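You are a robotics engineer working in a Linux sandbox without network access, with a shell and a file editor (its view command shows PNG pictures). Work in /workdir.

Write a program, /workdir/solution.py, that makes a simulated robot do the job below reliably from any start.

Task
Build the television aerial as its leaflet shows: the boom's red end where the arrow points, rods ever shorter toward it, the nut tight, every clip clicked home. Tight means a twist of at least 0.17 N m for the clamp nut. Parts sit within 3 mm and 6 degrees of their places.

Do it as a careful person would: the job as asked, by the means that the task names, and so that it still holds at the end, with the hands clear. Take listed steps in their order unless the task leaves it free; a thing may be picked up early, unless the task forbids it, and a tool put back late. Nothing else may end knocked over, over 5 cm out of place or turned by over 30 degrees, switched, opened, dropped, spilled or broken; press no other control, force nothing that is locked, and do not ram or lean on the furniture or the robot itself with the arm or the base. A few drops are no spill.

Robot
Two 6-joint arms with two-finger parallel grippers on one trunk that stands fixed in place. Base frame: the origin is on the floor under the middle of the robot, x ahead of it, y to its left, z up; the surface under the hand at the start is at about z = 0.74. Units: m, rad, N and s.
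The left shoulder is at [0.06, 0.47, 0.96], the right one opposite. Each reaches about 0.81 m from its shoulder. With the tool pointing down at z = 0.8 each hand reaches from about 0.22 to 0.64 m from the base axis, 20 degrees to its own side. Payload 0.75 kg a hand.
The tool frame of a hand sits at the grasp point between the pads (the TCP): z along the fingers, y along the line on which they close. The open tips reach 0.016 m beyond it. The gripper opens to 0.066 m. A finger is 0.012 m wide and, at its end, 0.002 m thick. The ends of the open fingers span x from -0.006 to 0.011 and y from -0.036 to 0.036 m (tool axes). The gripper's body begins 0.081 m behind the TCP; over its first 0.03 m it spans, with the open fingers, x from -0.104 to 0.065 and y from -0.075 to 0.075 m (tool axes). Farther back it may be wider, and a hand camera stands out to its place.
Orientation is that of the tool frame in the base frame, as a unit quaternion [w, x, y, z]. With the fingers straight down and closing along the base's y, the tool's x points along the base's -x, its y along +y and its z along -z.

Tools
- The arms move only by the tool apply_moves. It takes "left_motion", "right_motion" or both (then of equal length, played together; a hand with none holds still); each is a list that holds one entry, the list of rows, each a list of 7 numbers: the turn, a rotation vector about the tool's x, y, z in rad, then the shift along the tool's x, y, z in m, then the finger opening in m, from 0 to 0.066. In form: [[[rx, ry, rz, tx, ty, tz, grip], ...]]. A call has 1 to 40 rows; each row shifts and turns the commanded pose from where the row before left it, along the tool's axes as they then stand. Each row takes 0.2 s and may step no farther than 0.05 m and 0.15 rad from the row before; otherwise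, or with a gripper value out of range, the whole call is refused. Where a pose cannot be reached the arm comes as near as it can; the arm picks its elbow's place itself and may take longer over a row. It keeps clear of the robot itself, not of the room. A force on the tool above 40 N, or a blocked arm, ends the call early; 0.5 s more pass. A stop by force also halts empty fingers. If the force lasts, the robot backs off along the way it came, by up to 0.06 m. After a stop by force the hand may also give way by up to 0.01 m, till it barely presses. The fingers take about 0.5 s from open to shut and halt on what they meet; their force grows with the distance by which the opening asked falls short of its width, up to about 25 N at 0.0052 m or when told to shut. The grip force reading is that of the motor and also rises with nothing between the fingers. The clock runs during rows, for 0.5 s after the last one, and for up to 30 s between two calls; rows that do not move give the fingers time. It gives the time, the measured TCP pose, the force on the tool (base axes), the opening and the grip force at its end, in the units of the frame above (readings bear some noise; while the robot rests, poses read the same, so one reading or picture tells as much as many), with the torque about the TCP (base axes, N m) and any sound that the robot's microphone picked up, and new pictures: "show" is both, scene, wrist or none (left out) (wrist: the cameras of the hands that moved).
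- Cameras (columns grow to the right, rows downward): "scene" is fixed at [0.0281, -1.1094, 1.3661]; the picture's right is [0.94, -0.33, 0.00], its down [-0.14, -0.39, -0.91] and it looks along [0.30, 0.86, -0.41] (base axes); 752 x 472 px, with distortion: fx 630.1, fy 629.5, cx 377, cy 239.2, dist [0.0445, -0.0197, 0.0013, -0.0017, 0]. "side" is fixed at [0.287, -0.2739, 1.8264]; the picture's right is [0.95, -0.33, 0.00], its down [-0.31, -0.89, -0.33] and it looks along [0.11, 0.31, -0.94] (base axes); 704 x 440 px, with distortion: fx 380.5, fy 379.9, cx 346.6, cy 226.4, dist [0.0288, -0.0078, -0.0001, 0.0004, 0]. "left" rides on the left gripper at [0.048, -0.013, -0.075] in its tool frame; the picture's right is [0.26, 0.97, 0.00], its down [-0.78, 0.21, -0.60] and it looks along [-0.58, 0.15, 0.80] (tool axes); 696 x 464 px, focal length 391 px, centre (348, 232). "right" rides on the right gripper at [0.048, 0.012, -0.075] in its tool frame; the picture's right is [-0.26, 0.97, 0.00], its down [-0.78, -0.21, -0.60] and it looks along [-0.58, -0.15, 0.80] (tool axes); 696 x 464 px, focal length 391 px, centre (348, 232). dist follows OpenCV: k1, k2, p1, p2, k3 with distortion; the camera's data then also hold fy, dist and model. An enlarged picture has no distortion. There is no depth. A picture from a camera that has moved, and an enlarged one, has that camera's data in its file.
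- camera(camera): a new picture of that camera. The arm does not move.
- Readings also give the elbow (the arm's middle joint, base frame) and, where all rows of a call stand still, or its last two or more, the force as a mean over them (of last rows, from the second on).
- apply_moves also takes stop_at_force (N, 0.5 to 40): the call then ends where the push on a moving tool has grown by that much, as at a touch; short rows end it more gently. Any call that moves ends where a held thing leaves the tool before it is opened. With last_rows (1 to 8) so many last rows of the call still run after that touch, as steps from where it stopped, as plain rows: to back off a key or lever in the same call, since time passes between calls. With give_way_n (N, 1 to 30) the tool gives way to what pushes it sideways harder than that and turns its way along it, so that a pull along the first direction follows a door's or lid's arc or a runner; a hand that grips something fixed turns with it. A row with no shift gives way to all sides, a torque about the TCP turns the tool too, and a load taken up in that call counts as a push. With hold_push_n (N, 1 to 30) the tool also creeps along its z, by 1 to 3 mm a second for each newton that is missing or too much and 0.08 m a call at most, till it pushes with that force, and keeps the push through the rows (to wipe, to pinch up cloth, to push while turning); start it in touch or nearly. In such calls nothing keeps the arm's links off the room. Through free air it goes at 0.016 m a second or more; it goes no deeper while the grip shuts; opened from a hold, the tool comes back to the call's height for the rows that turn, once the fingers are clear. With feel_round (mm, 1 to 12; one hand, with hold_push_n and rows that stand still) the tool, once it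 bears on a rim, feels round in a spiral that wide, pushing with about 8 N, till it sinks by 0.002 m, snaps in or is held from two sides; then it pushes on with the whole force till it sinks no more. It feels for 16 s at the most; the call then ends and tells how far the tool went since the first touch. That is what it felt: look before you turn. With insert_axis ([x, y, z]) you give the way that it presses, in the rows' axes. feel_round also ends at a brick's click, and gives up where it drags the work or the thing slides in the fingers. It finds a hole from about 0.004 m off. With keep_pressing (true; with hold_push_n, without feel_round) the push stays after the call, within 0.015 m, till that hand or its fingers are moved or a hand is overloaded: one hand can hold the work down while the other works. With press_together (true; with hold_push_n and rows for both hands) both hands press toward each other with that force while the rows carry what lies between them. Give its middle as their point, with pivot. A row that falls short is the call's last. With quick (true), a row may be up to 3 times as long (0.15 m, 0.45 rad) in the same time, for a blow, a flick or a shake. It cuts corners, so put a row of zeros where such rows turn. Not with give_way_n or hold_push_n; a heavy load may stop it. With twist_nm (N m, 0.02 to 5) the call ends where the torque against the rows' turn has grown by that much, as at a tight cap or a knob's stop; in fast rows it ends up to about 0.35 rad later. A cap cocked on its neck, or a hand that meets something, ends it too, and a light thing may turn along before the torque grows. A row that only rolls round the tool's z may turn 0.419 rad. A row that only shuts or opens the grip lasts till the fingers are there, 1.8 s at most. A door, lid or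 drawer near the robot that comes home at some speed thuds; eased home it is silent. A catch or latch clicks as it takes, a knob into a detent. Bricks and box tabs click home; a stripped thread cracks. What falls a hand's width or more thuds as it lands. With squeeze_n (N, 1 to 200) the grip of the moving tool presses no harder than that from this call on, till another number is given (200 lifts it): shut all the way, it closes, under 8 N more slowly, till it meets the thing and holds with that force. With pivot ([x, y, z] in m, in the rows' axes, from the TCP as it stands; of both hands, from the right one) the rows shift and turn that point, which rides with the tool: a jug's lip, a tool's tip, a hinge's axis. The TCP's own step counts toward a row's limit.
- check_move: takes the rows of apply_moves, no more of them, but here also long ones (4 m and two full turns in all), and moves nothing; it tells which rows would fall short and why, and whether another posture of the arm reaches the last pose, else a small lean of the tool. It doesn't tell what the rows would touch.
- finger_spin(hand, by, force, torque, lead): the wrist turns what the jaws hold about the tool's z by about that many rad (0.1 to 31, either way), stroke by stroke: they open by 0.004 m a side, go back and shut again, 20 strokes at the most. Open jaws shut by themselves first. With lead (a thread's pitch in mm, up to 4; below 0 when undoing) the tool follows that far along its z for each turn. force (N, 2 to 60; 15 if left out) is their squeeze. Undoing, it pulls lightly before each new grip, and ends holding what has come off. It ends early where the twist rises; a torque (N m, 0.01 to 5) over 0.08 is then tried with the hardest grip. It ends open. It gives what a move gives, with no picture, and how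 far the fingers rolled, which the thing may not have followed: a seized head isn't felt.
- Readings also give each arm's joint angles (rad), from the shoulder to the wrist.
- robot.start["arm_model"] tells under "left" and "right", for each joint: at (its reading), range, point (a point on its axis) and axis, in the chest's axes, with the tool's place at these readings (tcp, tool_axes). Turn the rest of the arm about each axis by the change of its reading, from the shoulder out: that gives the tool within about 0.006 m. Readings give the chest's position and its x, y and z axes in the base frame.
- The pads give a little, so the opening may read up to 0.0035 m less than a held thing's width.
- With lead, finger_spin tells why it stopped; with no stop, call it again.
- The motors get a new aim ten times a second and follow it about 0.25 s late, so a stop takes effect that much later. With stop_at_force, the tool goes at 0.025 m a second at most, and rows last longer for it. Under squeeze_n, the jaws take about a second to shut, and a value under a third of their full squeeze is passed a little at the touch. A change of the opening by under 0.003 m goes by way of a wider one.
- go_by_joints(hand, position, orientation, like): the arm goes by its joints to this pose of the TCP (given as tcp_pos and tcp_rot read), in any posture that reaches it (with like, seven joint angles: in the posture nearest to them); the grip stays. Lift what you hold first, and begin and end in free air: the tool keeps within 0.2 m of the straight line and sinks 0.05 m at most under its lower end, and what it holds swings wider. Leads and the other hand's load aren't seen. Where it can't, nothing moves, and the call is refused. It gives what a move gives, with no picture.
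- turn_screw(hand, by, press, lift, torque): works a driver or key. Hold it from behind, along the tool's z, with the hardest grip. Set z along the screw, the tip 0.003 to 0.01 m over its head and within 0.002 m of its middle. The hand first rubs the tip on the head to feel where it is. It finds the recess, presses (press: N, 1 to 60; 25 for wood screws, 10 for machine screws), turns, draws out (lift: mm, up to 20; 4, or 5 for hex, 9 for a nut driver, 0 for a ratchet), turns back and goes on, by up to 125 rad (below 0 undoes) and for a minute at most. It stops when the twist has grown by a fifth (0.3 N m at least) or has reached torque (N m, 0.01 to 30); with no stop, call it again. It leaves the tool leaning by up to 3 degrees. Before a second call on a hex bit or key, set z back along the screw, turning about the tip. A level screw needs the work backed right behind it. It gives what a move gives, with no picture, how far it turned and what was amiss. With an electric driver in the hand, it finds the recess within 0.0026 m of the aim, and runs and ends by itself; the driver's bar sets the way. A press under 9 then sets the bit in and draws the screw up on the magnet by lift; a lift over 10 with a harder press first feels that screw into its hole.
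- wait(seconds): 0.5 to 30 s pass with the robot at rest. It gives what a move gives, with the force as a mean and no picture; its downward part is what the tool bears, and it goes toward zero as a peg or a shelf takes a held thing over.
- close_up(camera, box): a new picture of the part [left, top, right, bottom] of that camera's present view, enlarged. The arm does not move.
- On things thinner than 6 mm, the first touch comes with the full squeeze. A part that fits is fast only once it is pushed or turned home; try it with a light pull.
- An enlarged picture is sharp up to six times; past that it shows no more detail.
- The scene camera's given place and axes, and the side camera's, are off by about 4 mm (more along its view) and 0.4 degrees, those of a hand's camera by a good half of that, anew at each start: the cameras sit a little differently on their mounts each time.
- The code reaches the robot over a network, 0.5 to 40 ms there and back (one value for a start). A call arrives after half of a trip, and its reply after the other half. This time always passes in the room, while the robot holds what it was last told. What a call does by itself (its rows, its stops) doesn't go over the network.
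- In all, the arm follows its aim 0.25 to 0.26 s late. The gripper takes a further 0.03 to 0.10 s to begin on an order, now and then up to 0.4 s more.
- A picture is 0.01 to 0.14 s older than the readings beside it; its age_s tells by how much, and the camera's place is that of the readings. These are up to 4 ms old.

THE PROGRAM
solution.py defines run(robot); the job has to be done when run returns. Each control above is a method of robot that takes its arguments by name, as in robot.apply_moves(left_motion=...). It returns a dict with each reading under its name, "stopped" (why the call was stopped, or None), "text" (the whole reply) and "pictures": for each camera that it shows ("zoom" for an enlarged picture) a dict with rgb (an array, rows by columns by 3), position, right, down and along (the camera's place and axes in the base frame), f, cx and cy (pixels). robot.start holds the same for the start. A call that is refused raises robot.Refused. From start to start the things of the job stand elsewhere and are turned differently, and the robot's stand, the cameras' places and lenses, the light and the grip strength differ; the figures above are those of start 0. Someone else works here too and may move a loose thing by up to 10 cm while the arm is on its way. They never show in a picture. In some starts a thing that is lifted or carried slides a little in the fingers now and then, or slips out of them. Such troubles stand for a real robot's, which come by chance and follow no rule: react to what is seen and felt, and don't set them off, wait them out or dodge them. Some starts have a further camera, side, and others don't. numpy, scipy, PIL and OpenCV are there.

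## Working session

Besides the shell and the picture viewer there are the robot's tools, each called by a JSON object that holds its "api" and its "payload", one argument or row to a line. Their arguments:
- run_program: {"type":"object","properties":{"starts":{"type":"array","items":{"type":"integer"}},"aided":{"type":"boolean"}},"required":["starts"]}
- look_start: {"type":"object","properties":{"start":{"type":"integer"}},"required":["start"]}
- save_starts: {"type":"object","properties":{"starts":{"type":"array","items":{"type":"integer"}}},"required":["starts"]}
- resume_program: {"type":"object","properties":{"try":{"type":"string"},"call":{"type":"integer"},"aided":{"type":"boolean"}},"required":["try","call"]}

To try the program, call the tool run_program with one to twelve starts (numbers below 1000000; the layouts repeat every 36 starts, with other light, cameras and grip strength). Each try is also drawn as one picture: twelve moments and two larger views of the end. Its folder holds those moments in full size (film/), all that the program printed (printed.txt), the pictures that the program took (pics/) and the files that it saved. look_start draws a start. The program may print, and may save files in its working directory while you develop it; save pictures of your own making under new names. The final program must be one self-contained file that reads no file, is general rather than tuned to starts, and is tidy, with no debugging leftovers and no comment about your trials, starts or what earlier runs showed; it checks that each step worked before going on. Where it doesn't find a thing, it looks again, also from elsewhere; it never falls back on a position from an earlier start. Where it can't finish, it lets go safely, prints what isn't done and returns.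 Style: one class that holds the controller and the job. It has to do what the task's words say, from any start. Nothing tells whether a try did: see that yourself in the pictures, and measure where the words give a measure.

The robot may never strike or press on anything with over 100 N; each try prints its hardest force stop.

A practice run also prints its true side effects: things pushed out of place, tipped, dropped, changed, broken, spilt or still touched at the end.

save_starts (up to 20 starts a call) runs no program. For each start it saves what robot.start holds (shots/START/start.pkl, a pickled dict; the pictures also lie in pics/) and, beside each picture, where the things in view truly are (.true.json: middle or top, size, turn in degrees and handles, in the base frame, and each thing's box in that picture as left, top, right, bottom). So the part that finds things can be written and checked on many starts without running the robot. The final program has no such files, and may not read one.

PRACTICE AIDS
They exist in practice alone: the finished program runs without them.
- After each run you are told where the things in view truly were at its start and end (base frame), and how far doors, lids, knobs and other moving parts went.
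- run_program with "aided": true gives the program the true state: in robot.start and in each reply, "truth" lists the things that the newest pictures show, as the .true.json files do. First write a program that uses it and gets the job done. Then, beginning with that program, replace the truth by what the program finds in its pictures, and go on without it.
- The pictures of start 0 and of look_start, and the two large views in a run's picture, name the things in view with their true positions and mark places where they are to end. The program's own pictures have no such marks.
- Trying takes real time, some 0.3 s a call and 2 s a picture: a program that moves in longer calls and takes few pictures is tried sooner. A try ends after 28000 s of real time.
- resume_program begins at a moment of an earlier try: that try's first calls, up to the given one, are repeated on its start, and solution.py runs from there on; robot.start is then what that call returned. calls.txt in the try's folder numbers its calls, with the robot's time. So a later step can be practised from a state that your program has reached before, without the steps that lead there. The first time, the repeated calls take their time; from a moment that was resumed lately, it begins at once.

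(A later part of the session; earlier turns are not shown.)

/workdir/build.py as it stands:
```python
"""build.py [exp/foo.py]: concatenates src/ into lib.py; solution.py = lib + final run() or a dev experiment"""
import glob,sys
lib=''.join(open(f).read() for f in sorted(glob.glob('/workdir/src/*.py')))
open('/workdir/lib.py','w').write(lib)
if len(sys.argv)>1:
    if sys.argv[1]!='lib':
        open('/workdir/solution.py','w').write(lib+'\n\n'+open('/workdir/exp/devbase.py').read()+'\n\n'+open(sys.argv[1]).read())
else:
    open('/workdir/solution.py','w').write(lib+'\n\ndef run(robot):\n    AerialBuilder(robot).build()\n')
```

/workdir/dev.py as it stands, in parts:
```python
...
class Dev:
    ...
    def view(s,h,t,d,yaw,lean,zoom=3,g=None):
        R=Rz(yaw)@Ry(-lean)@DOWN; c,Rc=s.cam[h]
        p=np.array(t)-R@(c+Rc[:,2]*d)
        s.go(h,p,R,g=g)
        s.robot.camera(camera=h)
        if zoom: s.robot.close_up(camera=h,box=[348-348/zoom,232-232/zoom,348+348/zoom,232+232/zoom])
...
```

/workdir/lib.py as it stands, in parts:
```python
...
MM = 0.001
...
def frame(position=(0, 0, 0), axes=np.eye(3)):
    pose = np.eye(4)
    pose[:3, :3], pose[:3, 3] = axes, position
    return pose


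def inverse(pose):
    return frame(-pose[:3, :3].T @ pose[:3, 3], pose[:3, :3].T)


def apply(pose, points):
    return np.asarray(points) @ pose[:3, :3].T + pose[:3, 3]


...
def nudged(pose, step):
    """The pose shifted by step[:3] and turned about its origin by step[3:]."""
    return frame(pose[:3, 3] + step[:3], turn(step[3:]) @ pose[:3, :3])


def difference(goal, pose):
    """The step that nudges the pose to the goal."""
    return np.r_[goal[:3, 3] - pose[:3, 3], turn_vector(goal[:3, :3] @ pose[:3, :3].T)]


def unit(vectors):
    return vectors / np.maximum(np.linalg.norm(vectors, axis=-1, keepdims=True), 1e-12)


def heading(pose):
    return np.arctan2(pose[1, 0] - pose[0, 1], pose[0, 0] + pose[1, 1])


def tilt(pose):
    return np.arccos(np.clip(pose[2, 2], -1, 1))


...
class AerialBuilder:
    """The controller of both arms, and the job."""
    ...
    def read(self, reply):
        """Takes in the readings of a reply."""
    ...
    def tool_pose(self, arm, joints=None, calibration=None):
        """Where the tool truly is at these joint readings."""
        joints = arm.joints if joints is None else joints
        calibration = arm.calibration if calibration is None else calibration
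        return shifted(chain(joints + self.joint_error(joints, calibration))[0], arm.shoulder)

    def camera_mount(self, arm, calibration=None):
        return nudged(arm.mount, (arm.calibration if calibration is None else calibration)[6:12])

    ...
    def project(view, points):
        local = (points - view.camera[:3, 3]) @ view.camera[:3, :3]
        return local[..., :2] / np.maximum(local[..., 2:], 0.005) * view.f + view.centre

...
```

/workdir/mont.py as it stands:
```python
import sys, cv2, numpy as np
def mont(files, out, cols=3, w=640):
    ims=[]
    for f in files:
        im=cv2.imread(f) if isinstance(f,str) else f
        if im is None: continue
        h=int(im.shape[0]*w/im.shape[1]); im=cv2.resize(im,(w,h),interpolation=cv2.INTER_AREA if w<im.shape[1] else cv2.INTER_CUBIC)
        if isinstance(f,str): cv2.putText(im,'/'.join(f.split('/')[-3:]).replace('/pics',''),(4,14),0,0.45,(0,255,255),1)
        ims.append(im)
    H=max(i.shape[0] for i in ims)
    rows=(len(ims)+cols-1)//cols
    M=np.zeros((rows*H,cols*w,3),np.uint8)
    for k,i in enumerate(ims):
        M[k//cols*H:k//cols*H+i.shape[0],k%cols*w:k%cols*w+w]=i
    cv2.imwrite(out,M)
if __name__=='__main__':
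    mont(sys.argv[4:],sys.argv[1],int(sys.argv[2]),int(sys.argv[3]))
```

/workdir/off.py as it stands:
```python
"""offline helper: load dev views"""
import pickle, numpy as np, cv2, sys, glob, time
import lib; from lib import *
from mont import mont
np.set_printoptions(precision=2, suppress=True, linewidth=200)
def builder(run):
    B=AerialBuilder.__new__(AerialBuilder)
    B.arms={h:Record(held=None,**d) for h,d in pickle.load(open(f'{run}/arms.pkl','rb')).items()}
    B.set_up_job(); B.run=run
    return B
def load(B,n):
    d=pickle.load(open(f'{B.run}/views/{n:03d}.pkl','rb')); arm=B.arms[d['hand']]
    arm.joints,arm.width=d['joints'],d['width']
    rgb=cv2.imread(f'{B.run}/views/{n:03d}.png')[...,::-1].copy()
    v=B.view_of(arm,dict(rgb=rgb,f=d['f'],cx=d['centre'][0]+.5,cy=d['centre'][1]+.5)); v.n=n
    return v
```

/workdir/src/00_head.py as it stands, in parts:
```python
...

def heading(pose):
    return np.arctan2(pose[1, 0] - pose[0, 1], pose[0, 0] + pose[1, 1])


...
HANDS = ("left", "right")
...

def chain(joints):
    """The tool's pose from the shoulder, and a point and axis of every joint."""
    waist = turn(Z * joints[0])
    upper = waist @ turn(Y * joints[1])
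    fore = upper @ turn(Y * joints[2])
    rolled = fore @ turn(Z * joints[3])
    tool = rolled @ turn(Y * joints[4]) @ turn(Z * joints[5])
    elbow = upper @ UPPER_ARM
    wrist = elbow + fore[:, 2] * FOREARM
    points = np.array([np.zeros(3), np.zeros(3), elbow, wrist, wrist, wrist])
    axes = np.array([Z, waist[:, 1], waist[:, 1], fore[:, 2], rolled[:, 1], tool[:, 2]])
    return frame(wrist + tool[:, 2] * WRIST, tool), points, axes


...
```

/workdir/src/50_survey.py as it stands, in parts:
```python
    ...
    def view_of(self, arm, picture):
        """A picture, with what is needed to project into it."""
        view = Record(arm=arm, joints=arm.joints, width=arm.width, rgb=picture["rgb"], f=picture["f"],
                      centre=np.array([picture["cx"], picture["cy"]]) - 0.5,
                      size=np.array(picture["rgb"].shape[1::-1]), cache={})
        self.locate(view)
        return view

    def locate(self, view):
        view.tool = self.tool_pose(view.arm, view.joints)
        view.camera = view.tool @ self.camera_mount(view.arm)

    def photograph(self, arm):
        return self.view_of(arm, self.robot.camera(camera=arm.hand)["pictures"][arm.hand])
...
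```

```bash
cd /workdir && cat > src/05_shapes.py <<'E'


# ------------------------------------------------------------------ shapes

# Each paint's colour where the bench top is 150 grey, and its darkest and lightest shade.
PAINTS = {
    "black": ((45, 45, 45), 0.1, 1.7), "metal": ((180, 180, 180), 0.45, 2.0),
    "white": ((200, 198, 188), 0.5, 1.6), "brown": ((112, 68, 48), 0.4, 1.5),
    "red": ((190, 48, 45), 0.35, 1.6), "orange": ((230, 115, 40), 0.4, 1.5),
    "yellow": ((225, 190, 50), 0.4, 1.5), "green": ((50, 140, 65), 0.35, 1.6),
    "blue": ((45, 85, 175), 0.35, 1.6), "purple": ((130, 70, 165), 0.35, 1.6),
    "grey": ((135, 135, 138), 0.4, 1.4), "board": ((45, 105, 55), 0.4, 1.6),
    "copper": ((190, 100, 45), 0.3, 1.6), "wood": ((165, 145, 105), 0.5, 1.4),
    "pink": ((190, 135, 135), 0.45, 1.4),
}


def cut(starts, ends, first, second, paint, rounding):
    """Edges in short pieces: the two ends, the normals of the two faces, rounding and paint."""
    counts = (np.linalg.norm(ends - starts, axis=1) / 0.012).astype(int) + 1
    rows = np.repeat(np.c_[starts, ends, first, second], counts, axis=0)
    step = np.repeat((ends - starts) / counts[:, None], counts, axis=0)
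    rows[:, :3] += step * np.concatenate([np.arange(count) for count in counts])[:, None]
    rows[:, 3:6] = rows[:, :3] + step
    return np.c_[rows, np.full((len(rows), 2), [rounding * MM, list(PAINTS).index(paint)])]


def solid(lower, upper, paint, rounding=0.0):
    """The convex solid between two polygons. Shapes are drawn up in mm."""
    lower, upper = np.multiply(lower, MM), np.multiply(upper, MM)
    count, after = len(lower), np.roll(np.arange(len(lower)), -1)
    anchors = np.vstack([(lower + upper + lower[after] + upper[after]) / 4, lower.mean(0), upper.mean(0)])
    normals = unit(np.vstack([np.cross(upper[after] - lower, upper - lower[after])]
                             + [np.cross(end, end[after]).sum(0) for end in (lower, upper)]))
    normals *= np.sign(((anchors - anchors[count:].mean(0)) * normals).sum(1, keepdims=True))
    sides = normals[:count]
    edges = cut(np.vstack([lower, upper, lower[after]]), np.vstack([lower[after], upper[after], upper[after]]),
                np.tile(sides, (3, 1)), np.vstack([np.repeat(normals[count:], count, 0), sides[after]]),
                paint, rounding)
    return Record(edges=edges, planes=np.c_[normals, (normals * anchors).sum(1)], rounding=rounding * MM)


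def prism(polygon, axis, span, paint, rounding=0.0):
    return solid(*(np.insert(np.asarray(polygon, float), axis, end, axis=1) for end in span), paint, rounding)


def both(span):
    return (-span / 2, span / 2) if np.isscalar(span) else span


def block(x, y, z, paint, rounding=0.0):
    """A box; each side is a pair of bounds or a length about zero."""
    (x0, x1), (y0, y1) = both(x), both(y)
    return prism([(x0, y0), (x1, y0), (x1, y1), (x0, y1)], 2, both(z), paint, rounding)


def circle(diameter, centre=(0, 0), count=24):
    angles = np.arange(count) * 2 * np.pi / count
    radius = diameter / 2 * (1 + (np.pi / count) ** 2 / 4)
    return np.c_[np.cos(angles), np.sin(angles)] * radius + centre


def tube(start, end, diameter, paint):
    along = unit(np.subtract(end, start))
    across = unit(np.cross(along, X if abs(along[2]) > 0.9 else Z))
    ring = circle(diameter, count=12) @ [across, np.cross(along, across)]
    return solid(start + ring, end + ring, paint)


def mark(polygon, height, paint, facing=1):
    """A hole or a print on a level face."""
    corners = np.insert(np.asarray(polygon, float), 2, height, axis=1) * MM
    normals = np.tile(Z * facing, (len(corners), 1))
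    return Record(edges=cut(corners, np.roll(corners, -1, 0), normals, normals, paint, 0), planes=None)


def shape_of(*pieces):
    """Joins solids and marks into a shape that can be drawn, looked past and bumped into."""
    solids = [piece for piece in pieces if piece.planes is not None]
    edges = np.vstack([piece.edges for piece in pieces])
    start, end, first, second = np.split(edges[:, :12], 4, axis=1)
    bend = (first * second).sum(1)
    skin = np.vstack([start, (2 * start + end) / 3, (start + 2 * end) / 3, end])
    skin = skin[np.unique(np.round(skin / 0.003), axis=0, return_index=True)[1]]
    centre = (skin.min(0) + skin.max(0)) / 2
    return Record(
        start=start, end=end, first=first, second=second, rounding=edges[:, 12:13],
        paint=edges[:, 13].astype(int), flat=bend > 0.9999, smooth=(bend > 0.8) & (bend <= 0.9999),
        corner=(first + second) / (1 + bend[:, None]), skin=skin, centre=centre,
        radius=np.linalg.norm(skin - centre, axis=1).max(),
        planes=np.vstack([piece.planes for piece in solids]),
        give=np.concatenate([[0.0002 + piece.rounding / 2] * len(piece.planes) for piece in solids]),
        groups=np.cumsum([0] + [len(piece.planes) for piece in solids[:-1]]))


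def clearance(shape, points):
    """How far each point is outside the shape; below zero, inside."""
    heights = points @ shape.planes[:, :3].T - shape.planes[:, 3]
    return np.maximum.reduceat(heights, shape.groups, axis=-1).min(-1)


def hides(shape, points, eye):
    """Which points the shape hides from the eye."""
    normals = shape.planes[:, :3].T.astype(np.float32)
    offsets = (shape.planes[:, 3] - shape.give).astype(np.float32)
    near = points.astype(np.float32) @ normals - offsets
    rise = eye.astype(np.float32) @ normals - offsets - near
    share = -near / np.where(rise == 0, 1e-9, rise)
    enter = np.maximum.reduceat(np.where(rise < 0, share, 0), shape.groups, axis=1)
    leave = np.minimum.reduceat(np.where(rise >= 0, share, 1), shape.groups, axis=1)
    return (enter < leave).any(1)
E
cat > src/55_fit.py <<'E'

    # -------------------------------------------------- fitting shapes to views

    def outline(self, shape, pose, view, spacing):
        """Points on the edges of a shape that face the camera, so many pixels apart."""
        towards = apply(inverse(pose), view.camera[:3, 3]) - (shape.start + shape.end) / 2
        first, second = (shape.first * towards).sum(1) > 0, (shape.second * towards).sum(1) > 0
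        rim = first != second
        shown = np.flatnonzero(rim | (first & second & ~shape.smooth))
        along, towards, corner = (shape.end - shape.start)[shown], towards[shown], shape.corner[shown]
        across = np.cross(along, towards) / (towards ** 2).sum(1, keepdims=True)
        lengths = np.linalg.norm(across, axis=1) * view.f
        ends = np.cumsum(lengths)
        marks = np.arange(spacing / 2, ends[-1], spacing)
        index = np.searchsorted(ends, marks)
        across = unit(across) * np.where((across * corner).sum(1, keepdims=True) < 0, -1, 1)
        bulge = np.where(rim[shown, None], across, unit(corner)) - corner
        edge, share = shown[index], (ends[index] - marks) / lengths[index]
        points = shape.start[edge] + share[:, None] * along[index] + shape.rounding[edge] * bulge[index]
        world = apply(pose, points)
        pixels = self.project(view, world)
        normals = unit((across[index] @ pose[:3, :3].T @ view.camera[:3, :3])[:, :2])
        inside = np.all((pixels > 4) & (pixels < view.size - 5), axis=1)
        return pick(Record(edge=edge, share=share, points=points, world=world, pixels=pixels, normals=normals,
                           rim=rim[edge], flat=shape.flat[edge], paint=shape.paint[edge]), inside)

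    def fingers(self, tool, width):
        """The shape and pose of both fingers."""
        return [(shape, tool @ frame(Y * side * width / 2)) for side, shape in FINGERS.items()]

    @staticmethod
    def hidden(view, points, bodies):
        """Which points these shapes, at their poses, hide from the camera."""
        eye, result = view.camera[:3, 3], np.zeros(len(points), bool)
        rays = unit(points - eye)
        for shape, pose in bodies:
            close = ~result & (np.linalg.norm(np.cross(rays, apply(pose, shape.centre) - eye), axis=1) < shape.radius)
            if close.any():
                back = inverse(pose)
                result[close] = hides(shape, apply(back, points[close]), apply(back, eye))
        return result

    def free_mask(self, view):
        """The part of a picture that the fingers leave free."""
        if "free" not in view.cache:
            mask = np.full(view.size[::-1], 255, np.uint8)
            for shape, pose in self.fingers(view.tool, view.width):
                for corners in shape.corners:
                    hull = cv2.convexHull(np.int32(self.project(view, apply(pose, corners))))
                    cv2.fillConvexPoly(mask, hull, 0)
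            view.cache["free"] = mask
        return view.cache["free"]

    def colours(self, view):
        """The picture without its colour cast, at a standard exposure."""
        if "colours" not in view.cache:
            image = view.rgb / view.arm.cast
            level = np.percentile(image[::4, ::4].mean(2)[self.free_mask(view)[::4, ::4] > 0], 70)
            view.cache["colours"] = np.float32(image * np.clip(160 / level, 0.7, 1.3))
        return view.cache["colours"]

    def find_edges(self, view, outline, reach):
        """Across each point of an outline: where the picture has edges, and how well each suits."""
        steps = np.arange(-reach - 4, reach + 5)
        along = outline.normals[:, ::-1] * [1.3, -1.3]
        grid = np.float32(outline.pixels[:, None] + outline.normals[:, None] * steps[:, None])
        strips = [cv2.remap(self.colours(view), grid + np.float32(along * side)[:, None], None,
                            cv2.INTER_LINEAR, borderMode=cv2.BORDER_REPLICATE) for side in (-1, 0, 1)]
        profile = sum(strips) / 3
        slope = np.sqrt(((profile[:, 2:] - profile[:, :-2]) ** 2).mean(2))
        skew = np.sqrt(((strips[2] - strips[0])[:, 4:-4] ** 2).mean(2))
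        before, middle, after = slope[:, 2:-4], slope[:, 3:-3], slope[:, 4:-2]
        offsets = steps[4:-4] + (after - before) / np.maximum(2 * (2 * middle - before - after), 1e-3)
        contrast = np.maximum(middle - np.minimum(slope[:, :-6], slope[:, 6:]) - 0.5 * skew, 0) ** 2
        merit = contrast / (contrast + 0.5 * profile[:, 4:-4].mean(2) + 4) * ((middle > before) & (middle >= after))
        like = likeness(profile, outline.paint[:, None])
        inner, outer = like[:, 2:-6], like[:, 6:-2]
        suits = np.where(outline.rim[:, None], inner, np.where(
            outline.flat[:, None], np.maximum(inner, outer), np.minimum(inner, outer)))
        return np.clip(offsets, -reach - 1, reach + 1), merit * suits

    def pixel_slopes(self, view, outline, origin):
        """How far each outline point moves across its edge as the pose is nudged."""
        local = (outline.world - view.camera[:3, 3]) @ view.camera[:3, :3]
        depth = -(outline.normals * local[:, :2]).sum(1) / local[:, 2]
        push = (np.c_[outline.normals, depth] * view.f / local[:, 2:]) @ view.camera[:3, :3].T
        return np.c_[push, np.cross(outline.world - origin, push)]
E
python3 - <<'E'
p='/workdir/src/05_shapes.py'
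s=open(p).read()
s=s.replace("return Record(edges=edges, planes=np.c_[normals, (normals * anchors).sum(1)], rounding=rounding * MM)",
"return Record(edges=edges, planes=np.c_[normals, (normals * anchors).sum(1)], rounding=rounding * MM,\n                  corners=np.vstack([lower, upper]))")
s=s.replace("        planes=np.vstack([piece.planes for piece in solids]),\n","        planes=np.vstack([piece.planes for piece in solids]), corners=[piece.corners for piece in solids],\n")
s=s.replace('''

def cut(''','''PAINT_TABLE = np.float32([[*np.log(np.add(colour, 8)), np.log(low), np.log(high)]
                          for colour, low, high in PAINTS.values()])


def likeness(colours, paint):
    """From 0 to 1, how well colours pass for a paint, given by its number."""
    wanted = PAINT_TABLE[paint]
    red, green, blue = np.moveaxis(np.log(colours + 8) - wanted[..., :3], -1, 0)
    shade = (red + green + blue) / 3
    hue = ((red - shade) ** 2 + (green - shade) ** 2 + (blue - shade) ** 2) / (
        0.13 + 0.45 * wanted[..., :3].std(-1)) ** 2
    beyond = np.maximum(np.maximum(shade - wanted[..., 4], wanted[..., 3] - shade), 0) / 0.2
    return 1 / (1 + (0.4 * (hue + beyond ** 2)) ** 2)


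def pick(record, chosen):
    return Record(**{name: values[chosen] for name, values in vars(record).items()})


def cut(''',1)
open(p,'w').write(s)
E
cat > src/60_tmp.py <<'E'

    def set_up_job(self):
        for arm in self.arms.values():
            arm.cast = np.ones(3)
E
cat > cad.py <<'E'
"""parametric CAD fitting (dev only)"""
from off import *
def draw(B,v,bodies,occ=(),g=1.,scale=1):
    im=(255*(v.rgb[...,::-1]/255.)**g).astype(np.uint8).copy()
    if scale!=1: im=cv2.resize(im,None,fx=scale,fy=scale,interpolation=cv2.INTER_CUBIC)
    for sh,po in bodies:
        o=B.outline(sh,po,v,5/scale); o=pick(o,~B.hidden(v,o.world,list(bodies)+list(occ)))
        for p,r in zip((o.pixels+.5)*scale-.5,o.rim): cv2.circle(im,tuple(int(x) for x in np.round(p*16)),10,(0,255,0) if r else (255,255,0),-1,cv2.LINE_AA,4)
    return im
def cadfit(B,make,P,pose,views,sd={},reaches=(30,20,12,8,5,3,3),slack=(.0005,.003),poses=None,fingers=True,psd=(.02,.02,.02,.02,.02,.2),spacing=5):
    """make(P,view)-> list of (shape,pose in part frame); P dict; sd prior per name (default 2)"""
    names=[n for n in P if sd.get(n,2)>0]; P0=dict(P); P=dict(P); nv=len(views); n=len(names)
    dv=np.zeros((nv,6)); p0=pose.copy()
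    for reach in reaches:
        data=[]
        for k,v in enumerate(views):
            pv=nudged(pose,dv[k]); bodies=make(P,v); alt=[make({**P,m:P[m]+.01},v) for m in names] if (k==0 or not fingers) else alt
            allb=[(s,pv@q) for s,q in bodies]+(B.fingers(v.tool,v.width) if fingers else [])
            for b,(s,q) in enumerate(bodies):
                o=B.outline(s,pv@q,v,spacing); o=pick(o,~B.hidden(v,o.world,allb))
                if not len(o.edge): continue
                r=int(max(2,reach*min(1,v.f/900) if v.f<400 else reach))
                off,mer=B.find_edges(v,o,r); J=B.pixel_slopes(v,o,pv[:3,3])
                pt=lambda s,q:apply(pv@q,s.start[o.edge]+o.share[:,None]*(s.end-s.start)[o.edge])
                base=pt(s,q); Jp=np.array([((pt(*a[b])-base)*J[:,:3]).sum(1)/.01 if len(a[b][0].start)==len(s.start) else np.zeros(len(J)) for a in alt]).reshape(n,len(J)).T
                A=np.zeros((len(J),n+6+6*nv)); A[:,:n]=Jp; A[:,n:n+6]=J; A[:,n+6+6*k:n+12+6*k]=J
                data.append((A,off,mer,r))
        prior=np.r_[[sd.get(m,2) for m in names],psd,np.tile(np.repeat(slack,3),nv)]**-2.
        now=np.r_[[P[m]-P0[m] for m in names],difference(pose,p0),dv.ravel()]
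        x=np.zeros(len(now))
        for f in (.6,.5,.4,.3,.25):
            H=np.diag(prior); g=-prior*now; sc=[]
            for A,off,mer,r in data:
                sg=max(f*r,.7); w=mer*np.exp(-(off-(A@x)[:,None])**2/2/sg**2); t=w.sum(1)+1e-9; tgt=(w*off).sum(1)/t; W=t/(t+.15)/(sg*2)**2
                H=H+A.T@(A*W[:,None]); g=g+A.T@(W*tgt); sc.append(w.max(1))
            x=np.linalg.solve(H,g)
        for i,m in enumerate(names): P[m]+=x[i]
        pose=nudged(pose,x[n:n+6]); dv+=x[n+6:].reshape(nv,6)
    s=np.sqrt(np.diag(np.linalg.inv(H)))
    print(' '.join('%s=%.2f(%.2f)'%(m,P[m],s[i]) for i,m in enumerate(names)),'score %.2f'%np.concatenate(sc).mean())
    print('pose',pose[:3,3]*1e3,np.degrees(heading(pose)).round(2),np.degrees(tilt(pose)).round(2),'dv',np.abs(dv).mean(0)*1e3)
    return P,pose,[nudged(pose,d) for d in dv]
E
cat > c_fing.py <<'E'
from cad import *
def finger(p,s):
    tip=[(p['tx0'],0,p['tz']),(p['tx1'],0,p['tz']),(p['tx1'],s*p['ty'],p['tz']),(p['tx0'],s*p['ty'],p['tz'])]
    base=[(p['bx0'],s*p['by0'],-30),(p['bx1'],s*p['by0'],-30),(p['bx1'],s*p['by1'],-30),(p['bx0'],s*p['by1'],-30)]
    more=(np.array(base)-tip)*.5+base
    return shape_of(solid(tip,more,'black'),prism(circle(p['kd'],(p['kx'],p['kz'])),1,(s*p['ky0'],s*p['ky1']),'black'))
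P=dict(tx0=-6,tx1=6,tz=16,ty=1,bx0=-14,bx1=14,by0=1,by1=12,kd=26,kx=12,kz=-46,ky0=1,ky1=18,w0=0,ws=1)
make=lambda p,v:[(finger(p,s),frame(Y*s*(v.width*p['ws']+p['w0']*MM)/2)) for s in (-1,1)]
lib.FINGERS={s:finger(P,s) for s in (-1,1)}
B=builder('runs/011_start0'); V=[load(B,n) for n in range(16,22)]; print([v.width for v in V])
def tri(*obs):
    A=np.zeros((3,3));b=np.zeros(3);R=[]
    for k,s,p in obs:
        v=V[k]; q=(np.array([p[0]%640,p[1]%426])+.5)*696/640-.5; M=B.camera_mount(v.arm)
        o=M[:3,3]-Y*s*v.width/2; d=unit(M[:3,:3]@np.r_[(q-v.centre)/v.f,1]); o[1]*=s; d[1]*=s; R.append((o,d))
        K=np.eye(3)-np.outer(d,d); A+=K; b+=K@o
    x=np.linalg.solve(A,b); print(x*1e3,max(np.linalg.norm(np.cross(x-o,d)) for o,d in R)*1e3)
for s,pts in ((-1,[(208,102),(888,112),(1556,119),(294,549),(948,553)]),(1,[(440,161),(1046,152),(1662,147),(365,569),(991,565)]),(-1,[(207,135),(886,147),(1552,155)]),(1,[(426,188),(1034,182),(1650,178),(354,599),(981,597)]),(1,[(453,215),(1054,205),(1664,200),(370,622),(993,618)]),(-1,[(180,155),(865,167),(1537,172)])):
    tri(*[(k,s,p) for k,p in enumerate(pts)])
tri((3,1,(510,677)),(4,1,(1118,672)),(5,1,(1697,661)),(2,1,(1848,256)))
tri((2,-1,(1468,184)),(3,-1,(238,622)),(4,-1,(918,628)),(5,-1,(1618,642)))
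tri((3,-1,(52,571)),(4,-1,(727,580)),(5,-1,(1443,595)))
tri((5,1,(1845,681)),(5,-1,(1443,595)))
print(B.arms['left'].calibration*1e3)
E
python3 build.py lib; python3 c_fing.py
```

```text
[0.0659, 0.045, 0.0299, 0.0202, 0.0119, 0.0]
[ 8.73  0.69 16.43] 0.13608278900960585
[ 8.31 -0.25 16.36] 0.23269146349817424
[ 0.31 -0.39 12.98] 0.6731359901283726
[-1.65 -0.19 15.98] 0.5315920022995065
[ 2.78  0.49 -2.11] 0.6490951600282643
[ 1.8   2.25 -1.41] 0.31488156843867354
[ 30.58  -0.53 -51.94] 0.6924327160853859
[ 26.9    6.47 -47.09] 0.228027929287306
[ 27.49  24.08 -46.42] 0.5952248964078676
[ 24.68  25.34 -42.07] 0.057496464465303
[  2.76  -3.57  -0.91  -3.85 -25.65  41.71   0.88  -1.35  -1.21   0.65  -1.13   0.27  -0.27   0.06   7.26   4.61]
```

```bash
cd /workdir && python3 - <<'E'
s=open('c_fing.py').read()
s=s[:s.index('def tri(')].replace("P=dict(tx0=-6,tx1=6,tz=16,ty=1,bx0=-14,bx1=14,by0=1,by1=12,kd=26,kx=12,kz=-46,ky0=1,ky1=18,w0=0,ws=1)","P=dict(tx0=-1.7,tx1=8.5,tz=16.3,ty=1,bx0=-14,bx1=18,by0=2,by1=13,kd=28,kx=17,kz=-54,ky0=4,ky1=24,w0=0,ws=1)")
s+='''
R=B.arms['right']; I=[i for i in pickle.load(open('runs/011_start0/index.pkl','rb')) if i[0]=='gripper']
ims=[draw(B,v,[(s,v.tool@q) for s,q in make(P,v)],g=.6) for v in V[::2]]
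for _,n,j,w in I[::2]:
    v=load(B,n); T=B.tool_pose(R,j); im=draw(B,v,B.fingers(T,w),g=.6,scale=3); c=B.project(v,apply(T,[0,0,-.05]))*3; x=int(c[0])-348; ims.append(im[:464,x:x+696])
mont(ims,'tmp/m.png',3,660)
'''
open('c_fing.py','w').write(s)
E
python3 c_fing.py
```

```text
[0.0659, 0.045, 0.0299, 0.0202, 0.0119, 0.0]
```

View /workdir/tmp/m.png

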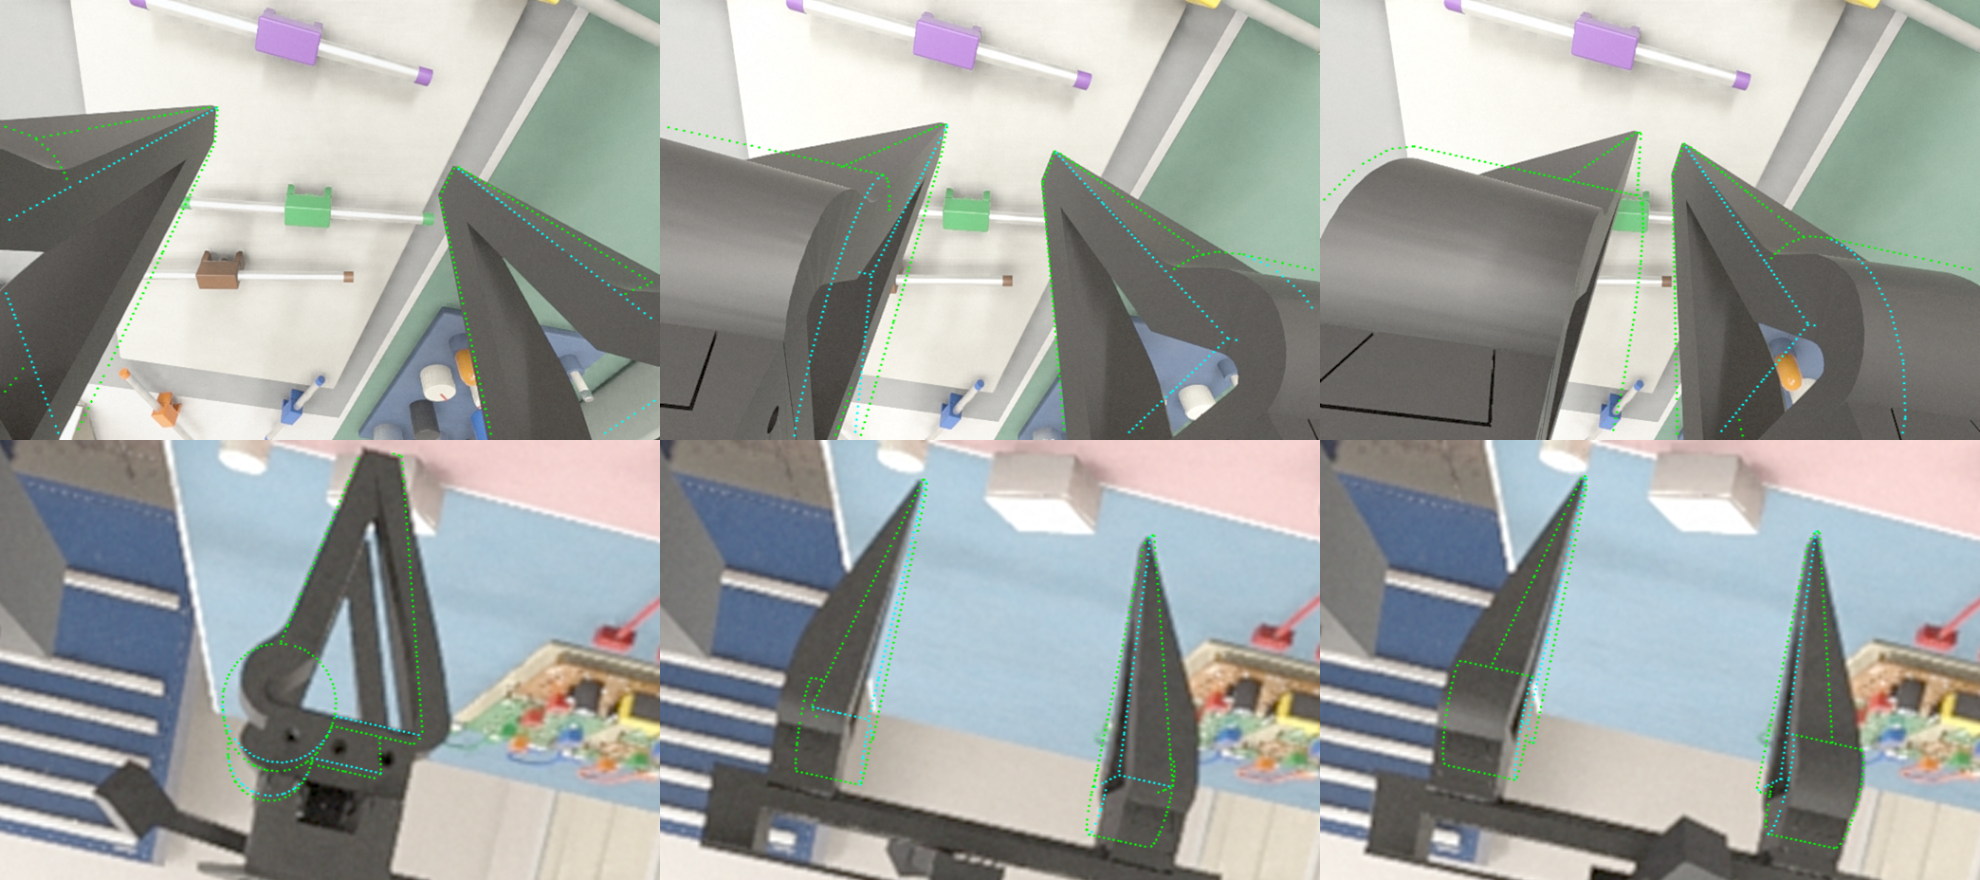

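```bash
cd /workdir && cat > c_fing.py <<'E'
from cad import *
def finger(p,s):
    rect=lambda x0,x1,y0,y1,z:[(x0,s*y0,z),(x1,s*y0,z),(x1,s*y1,z),(x0,s*y1,z)]
    mid=rect(p['bx0'],p['bx1'],p['by0'],p['by1'],-36)
    return shape_of(solid(rect(p['tx0'],p['tx1'],0,p['ty'],p['tz']),mid,'black'),solid(mid,rect(p['cx0'],26,p['cy0'],p['ky1'],-66),'black'),
       prism(circle(p['kd'],(p['kx'],p['kz'])),1,(s*p['ky0'],s*p['ky1']),'black'))
P=dict(tx0=-1.7,tx1=8.5,tz=16.3,ty=1.5,bx0=-15,bx1=19,by0=4,by1=24,cx0=-22,cy0=6,kd=20,kx=18.5,kz=-48,ky0=5,ky1=24,w0=0,ws=1)
lib.FINGERS={s:finger(P,s) for s in (-1,1)}
B=builder('runs/011_start0'); V=[load(B,n) for n in range(16,22)]; T0=V[0].tool
for v in V: v.T=inverse(T0)@v.tool; v.w=v.width
R=B.arms['right']; I=[i for i in pickle.load(open('runs/011_start0/index.pkl','rb')) if i[0]=='gripper']
for _,n,j,w in I:
    v=load(B,n); v.T=inverse(T0)@B.tool_pose(R,j); v.w=w; V.append(v)
make=lambda p,v:[(finger(p,s),v.T@frame(Y*s*(v.w*p['ws']+p['w0']*MM)/2)) for s in (-1,1)]
P,pose,ps=cadfit(B,make,P,T0,V,sd=dict(ws=.01,w0=.5,tz=.3),fingers=False,reaches=(30,20,12,8,6,6),slack=(.0002,.0003),psd=(.0001,.002,.0001,.002,.002,.002))
print(difference(inverse(T0)@pose,np.eye(4))*1e3)
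ims=[draw(B,v,[(s,p@q) for s,q in make(P,v)],g=.6) for v,p in zip(V[:6:2],ps[:6:2])]
for v,p in zip(V[6::2],ps[6::2]):
    im=draw(B,v,[(s,p@q) for s,q in make(P,v)],g=.6,scale=3); c=B.project(v,apply(p@v.T,[0,0,-.05]))*3; x=int(c[0])-348; ims.append(im[:464,x:x+696])
mont(ims,'tmp/m.png',3,660)
E
python3 c_fing.py
```

```text
tx0=-1.75(0.17) tx1=8.27(0.13) tz=16.70(0.17) ty=1.55(0.16) bx0=-21.58(0.13) bx1=18.08(0.07) by0=5.46(0.05) by1=26.22(0.12) cx0=-22.00(2.00) cy0=6.34(0.06) kd=20.74(0.08) kx=18.08(0.07) kz=-49.35(0.06) ky0=5.26(0.05) ky1=23.48(0.09) w0=-0.30(0.09) ws=1.01(0.00) score 0.29
pose [400.55 419.45 840.98] -151.2 179.29 dv [0.13 0.02 0.05 0.04 0.01 0.07]
[ 0.01 -0.35  0.    3.42  0.72  1.55]
```

View /workdir/tmp/m.png

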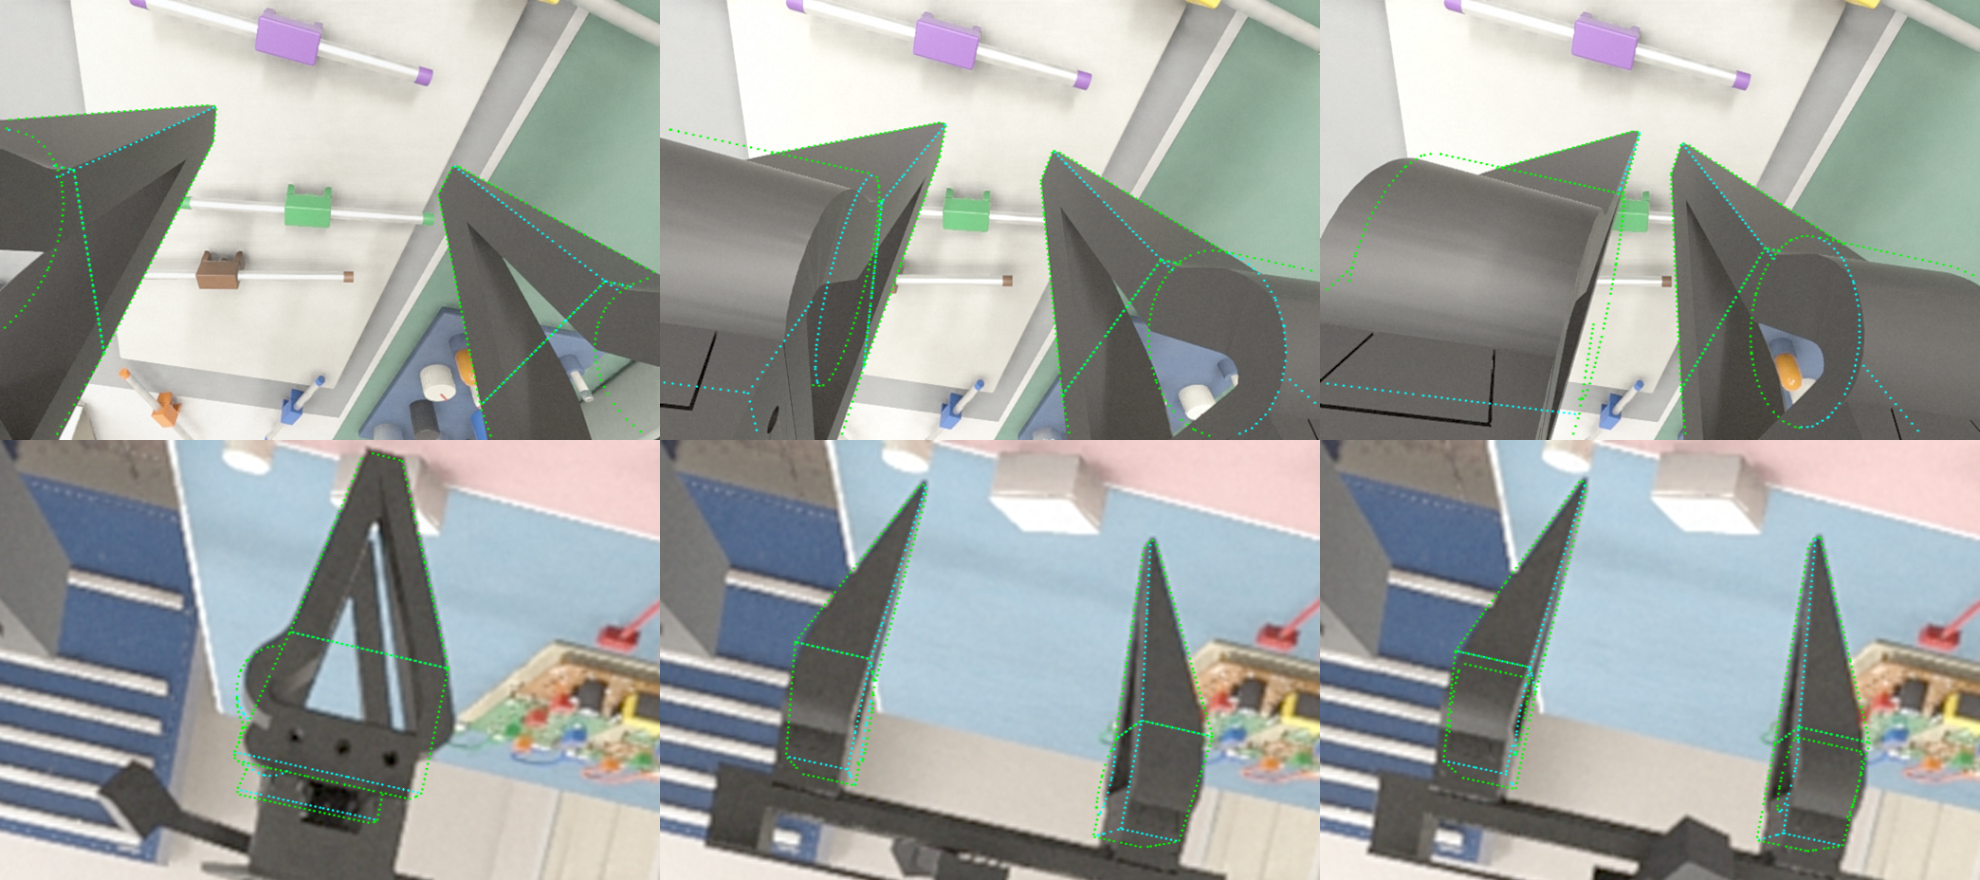

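```bash
cd /workdir && cat >> src/55_fit.py <<'E'

    def visible_outline(self, shape, pose, view, around, spacing=4):
        outline = self.outline(shape, pose, view, spacing)
        return pick(outline, ~self.hidden(view, outline.world, [(shape, pose), *around, *view.blockers]))

    def fit(self, shape, pose, views, weight, prior=None, around=(), reaches=(9, 5, 3), slack=VIEW_SLACK):
        """The pose at which a shape's edges best meet those in the views.

        Each view may differ from the common pose by its slack. The weight is that of the prior pose."""
        prior = pose if prior is None else prior
        own = np.zeros((len(views), 6))
        for reach in reaches:
            evidence = []
            for index, view in enumerate(views):
                outline = self.visible_outline(shape, nudged(pose, own[index]), view, around, max(reach * 0.6, 3))
                if len(outline.edge) > 2:
                    slopes = self.pixel_slopes(view, outline, pose[:3, 3])
                    offsets, merit = self.find_edges(view, outline, reach)
                    evidence.append((index, outline, slopes, offsets + (slopes @ own[index])[:, None], merit))
            step, total = np.zeros(6), weight
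            for share in (0.7, 0.55, 0.4, 0.3, 0.25):
                width, total, pull, each = max(share * reach, 0.8), weight, weight @ difference(prior, pose), []
                for index, _, slopes, offsets, merit in evidence:
                    votes = merit * np.exp(-0.5 * ((offsets - (slopes @ (step + own[index]))[:, None]) / width) ** 2)
                    weighted = slopes.T / (votes.sum(1) + 0.15) / (0.8 + width) ** 2
                    stiffness, force = weighted * votes.sum(1) @ slopes, weighted @ (votes * offsets).sum(1)
                    soften = np.linalg.inv(np.eye(6) + stiffness * slack ** 2)
                    each.append((index, soften @ stiffness, soften @ force))
                    total, pull = total + each[-1][1], pull + each[-1][2]
                step = np.linalg.solve(total, pull)
                for index, stiffness, force in each:
                    own[index] = slack ** 2 * (force - stiffness @ step)
            pose = nudged(pose, step)
        met, shown = np.zeros((2, len(views)))
        for index, outline, slopes, offsets, merit in evidence:
            best = (merit * np.exp(-0.5 * (offsets - (slopes @ (step + own[index]))[:, None]) ** 2)).max(1)
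            worth = np.where(outline.rim | outline.flat, 1, 0.4)
            met[index], shown[index] = best @ worth, worth.sum()
        return Record(pose=pose, weight=total, seen=[nudged(pose, step) for step in own], met=met, shown=shown,
                      score=met.sum() / (shown.sum() + 8))
E
python3 - <<'E'
p='/workdir/src/50_survey.py'; s=open(p).read()
s=s.replace("""        view.camera = view.tool @ self.camera_mount(view.arm)
""","""        view.camera = view.tool @ self.camera_mount(view.arm)
        view.blockers = self.fingers(view.tool, view.width)
""")
open(p,'w').write(s)
p='/workdir/src/55_fit.py'; s=open(p).read()
s=s.replace("for shape, pose in self.fingers(view.tool, view.width):","for shape, pose in self.fingers(view.tool, view.width):")
open(p,'w').write(s)
p='/workdir/src/00_head.py'; s=open(p).read()
s=s.replace("""

def chain(joints):""","""# How far a thing may seem shifted and turned in one view, as the arm is never quite where it reads.
VIEW_SLACK = np.array([0.0006] * 3 + [0.003] * 3)


def chain(joints):""",1)
s=s.replace('''def heading(pose):''','''def weight_of(shift, angle):
    """The weight of a pose that is known to within these spreads, each one number or three."""
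    return np.diag(np.r_[np.broadcast_to(shift, 3), np.broadcast_to(angle, 3)] ** -2.0)


def heading(pose):''')
open(p,'w').write(s)
E
cat > src/08_gripper.py <<'E'


def finger_pieces(side, gap=0.0):
    """A finger's blade, base and knuckle, in the tool's axes."""
    def section(x0, x1, y0, y1, z):
        return [(x, side * (y + gap / 2), z) for x, y in ((x0, y0), (x1, y0), (x1, y1), (x0, y1))]

    waist = section(-21.6, 18.1, 5.45, 26.2, -36)
    return (solid(section(-1.75, 8.3, 0, 1.55, 16.7), waist, "black"),
            solid(waist, section(-25, 26, 6.5, 24, -68), "black"),
            prism(circle(19, (18.1, -49.4), 16), 1, (side * (5.3 + gap / 2), side * (24 + gap / 2)), "black"))


FINGERS = {side: shape_of(*finger_pieces(side)) for side in (-1, 1)}
E
python3 build.py lib; cat > c_mount.py <<'E'
from cad import *
class Rb: pass
res={h:[] for h in HANDS}
for s in range(20):
    r=Rb(); r.start=pickle.load(open(f'shots/{s}/start.pkl','rb')); B=AerialBuilder(r)
    for h,a in B.arms.items():
        v=B.view_of(a,r.start['pictures'][h]); B.colours(v); v.blockers=[]; v.tool=np.eye(4); v.camera=a.mount
        sh=shape_of(*[finger_pieces(k,a.width*1e3)[0] for k in (-1,1)])
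        t=time.time(); f=B.fit(sh,np.eye(4),[v],weight_of(.002,.003),reaches=(30,15,6,3),slack=np.zeros(6))
        res[h].append(np.r_[difference(f.pose,np.eye(4))*1e3,f.score,a.width*1e3,time.time()-t,v.f])
        if s==0: print(h,res[h][-1],np.sqrt(np.diag(np.linalg.inv(f.weight)))*1e3,a.mount[:3,3]*1e3)
for h in HANDS: R=np.array(res[h]); print(R.mean(0),R.std(0),R[:,6].min())
E
python3 c_mount.py
```

```text
left [ -0.57   1.01   0.97  -2.62  -0.63  -0.45   0.58  65.9    0.01 391.3 ] [0.04 0.04 0.09 1.49 1.27 1.13] [ 46.95 -12.5  -75.22]
right [  2.16  -1.26  -3.19   3.77  -1.55   0.83   0.54  65.9    0.01 391.3 ] [0.04 0.04 0.09 1.49 1.34 1.15] [ 48.43  12.14 -75.04]
[  0.24   0.21  -1.    -1.24  -5.89  -0.1    0.54  66.01   0.01 391.3 ] [1.48 1.47 2.42 1.73 1.78 1.72 0.06 0.07 0.   0.  ] 0.4105562376663296
[ -0.08  -0.34  -0.31   1.15  -4.31  -0.57   0.47  66.01   0.01 391.3 ] [2.78 1.91 2.01 2.39 2.21 3.16 0.11 0.07 0.   0.  ] 0.19936431300880772
```

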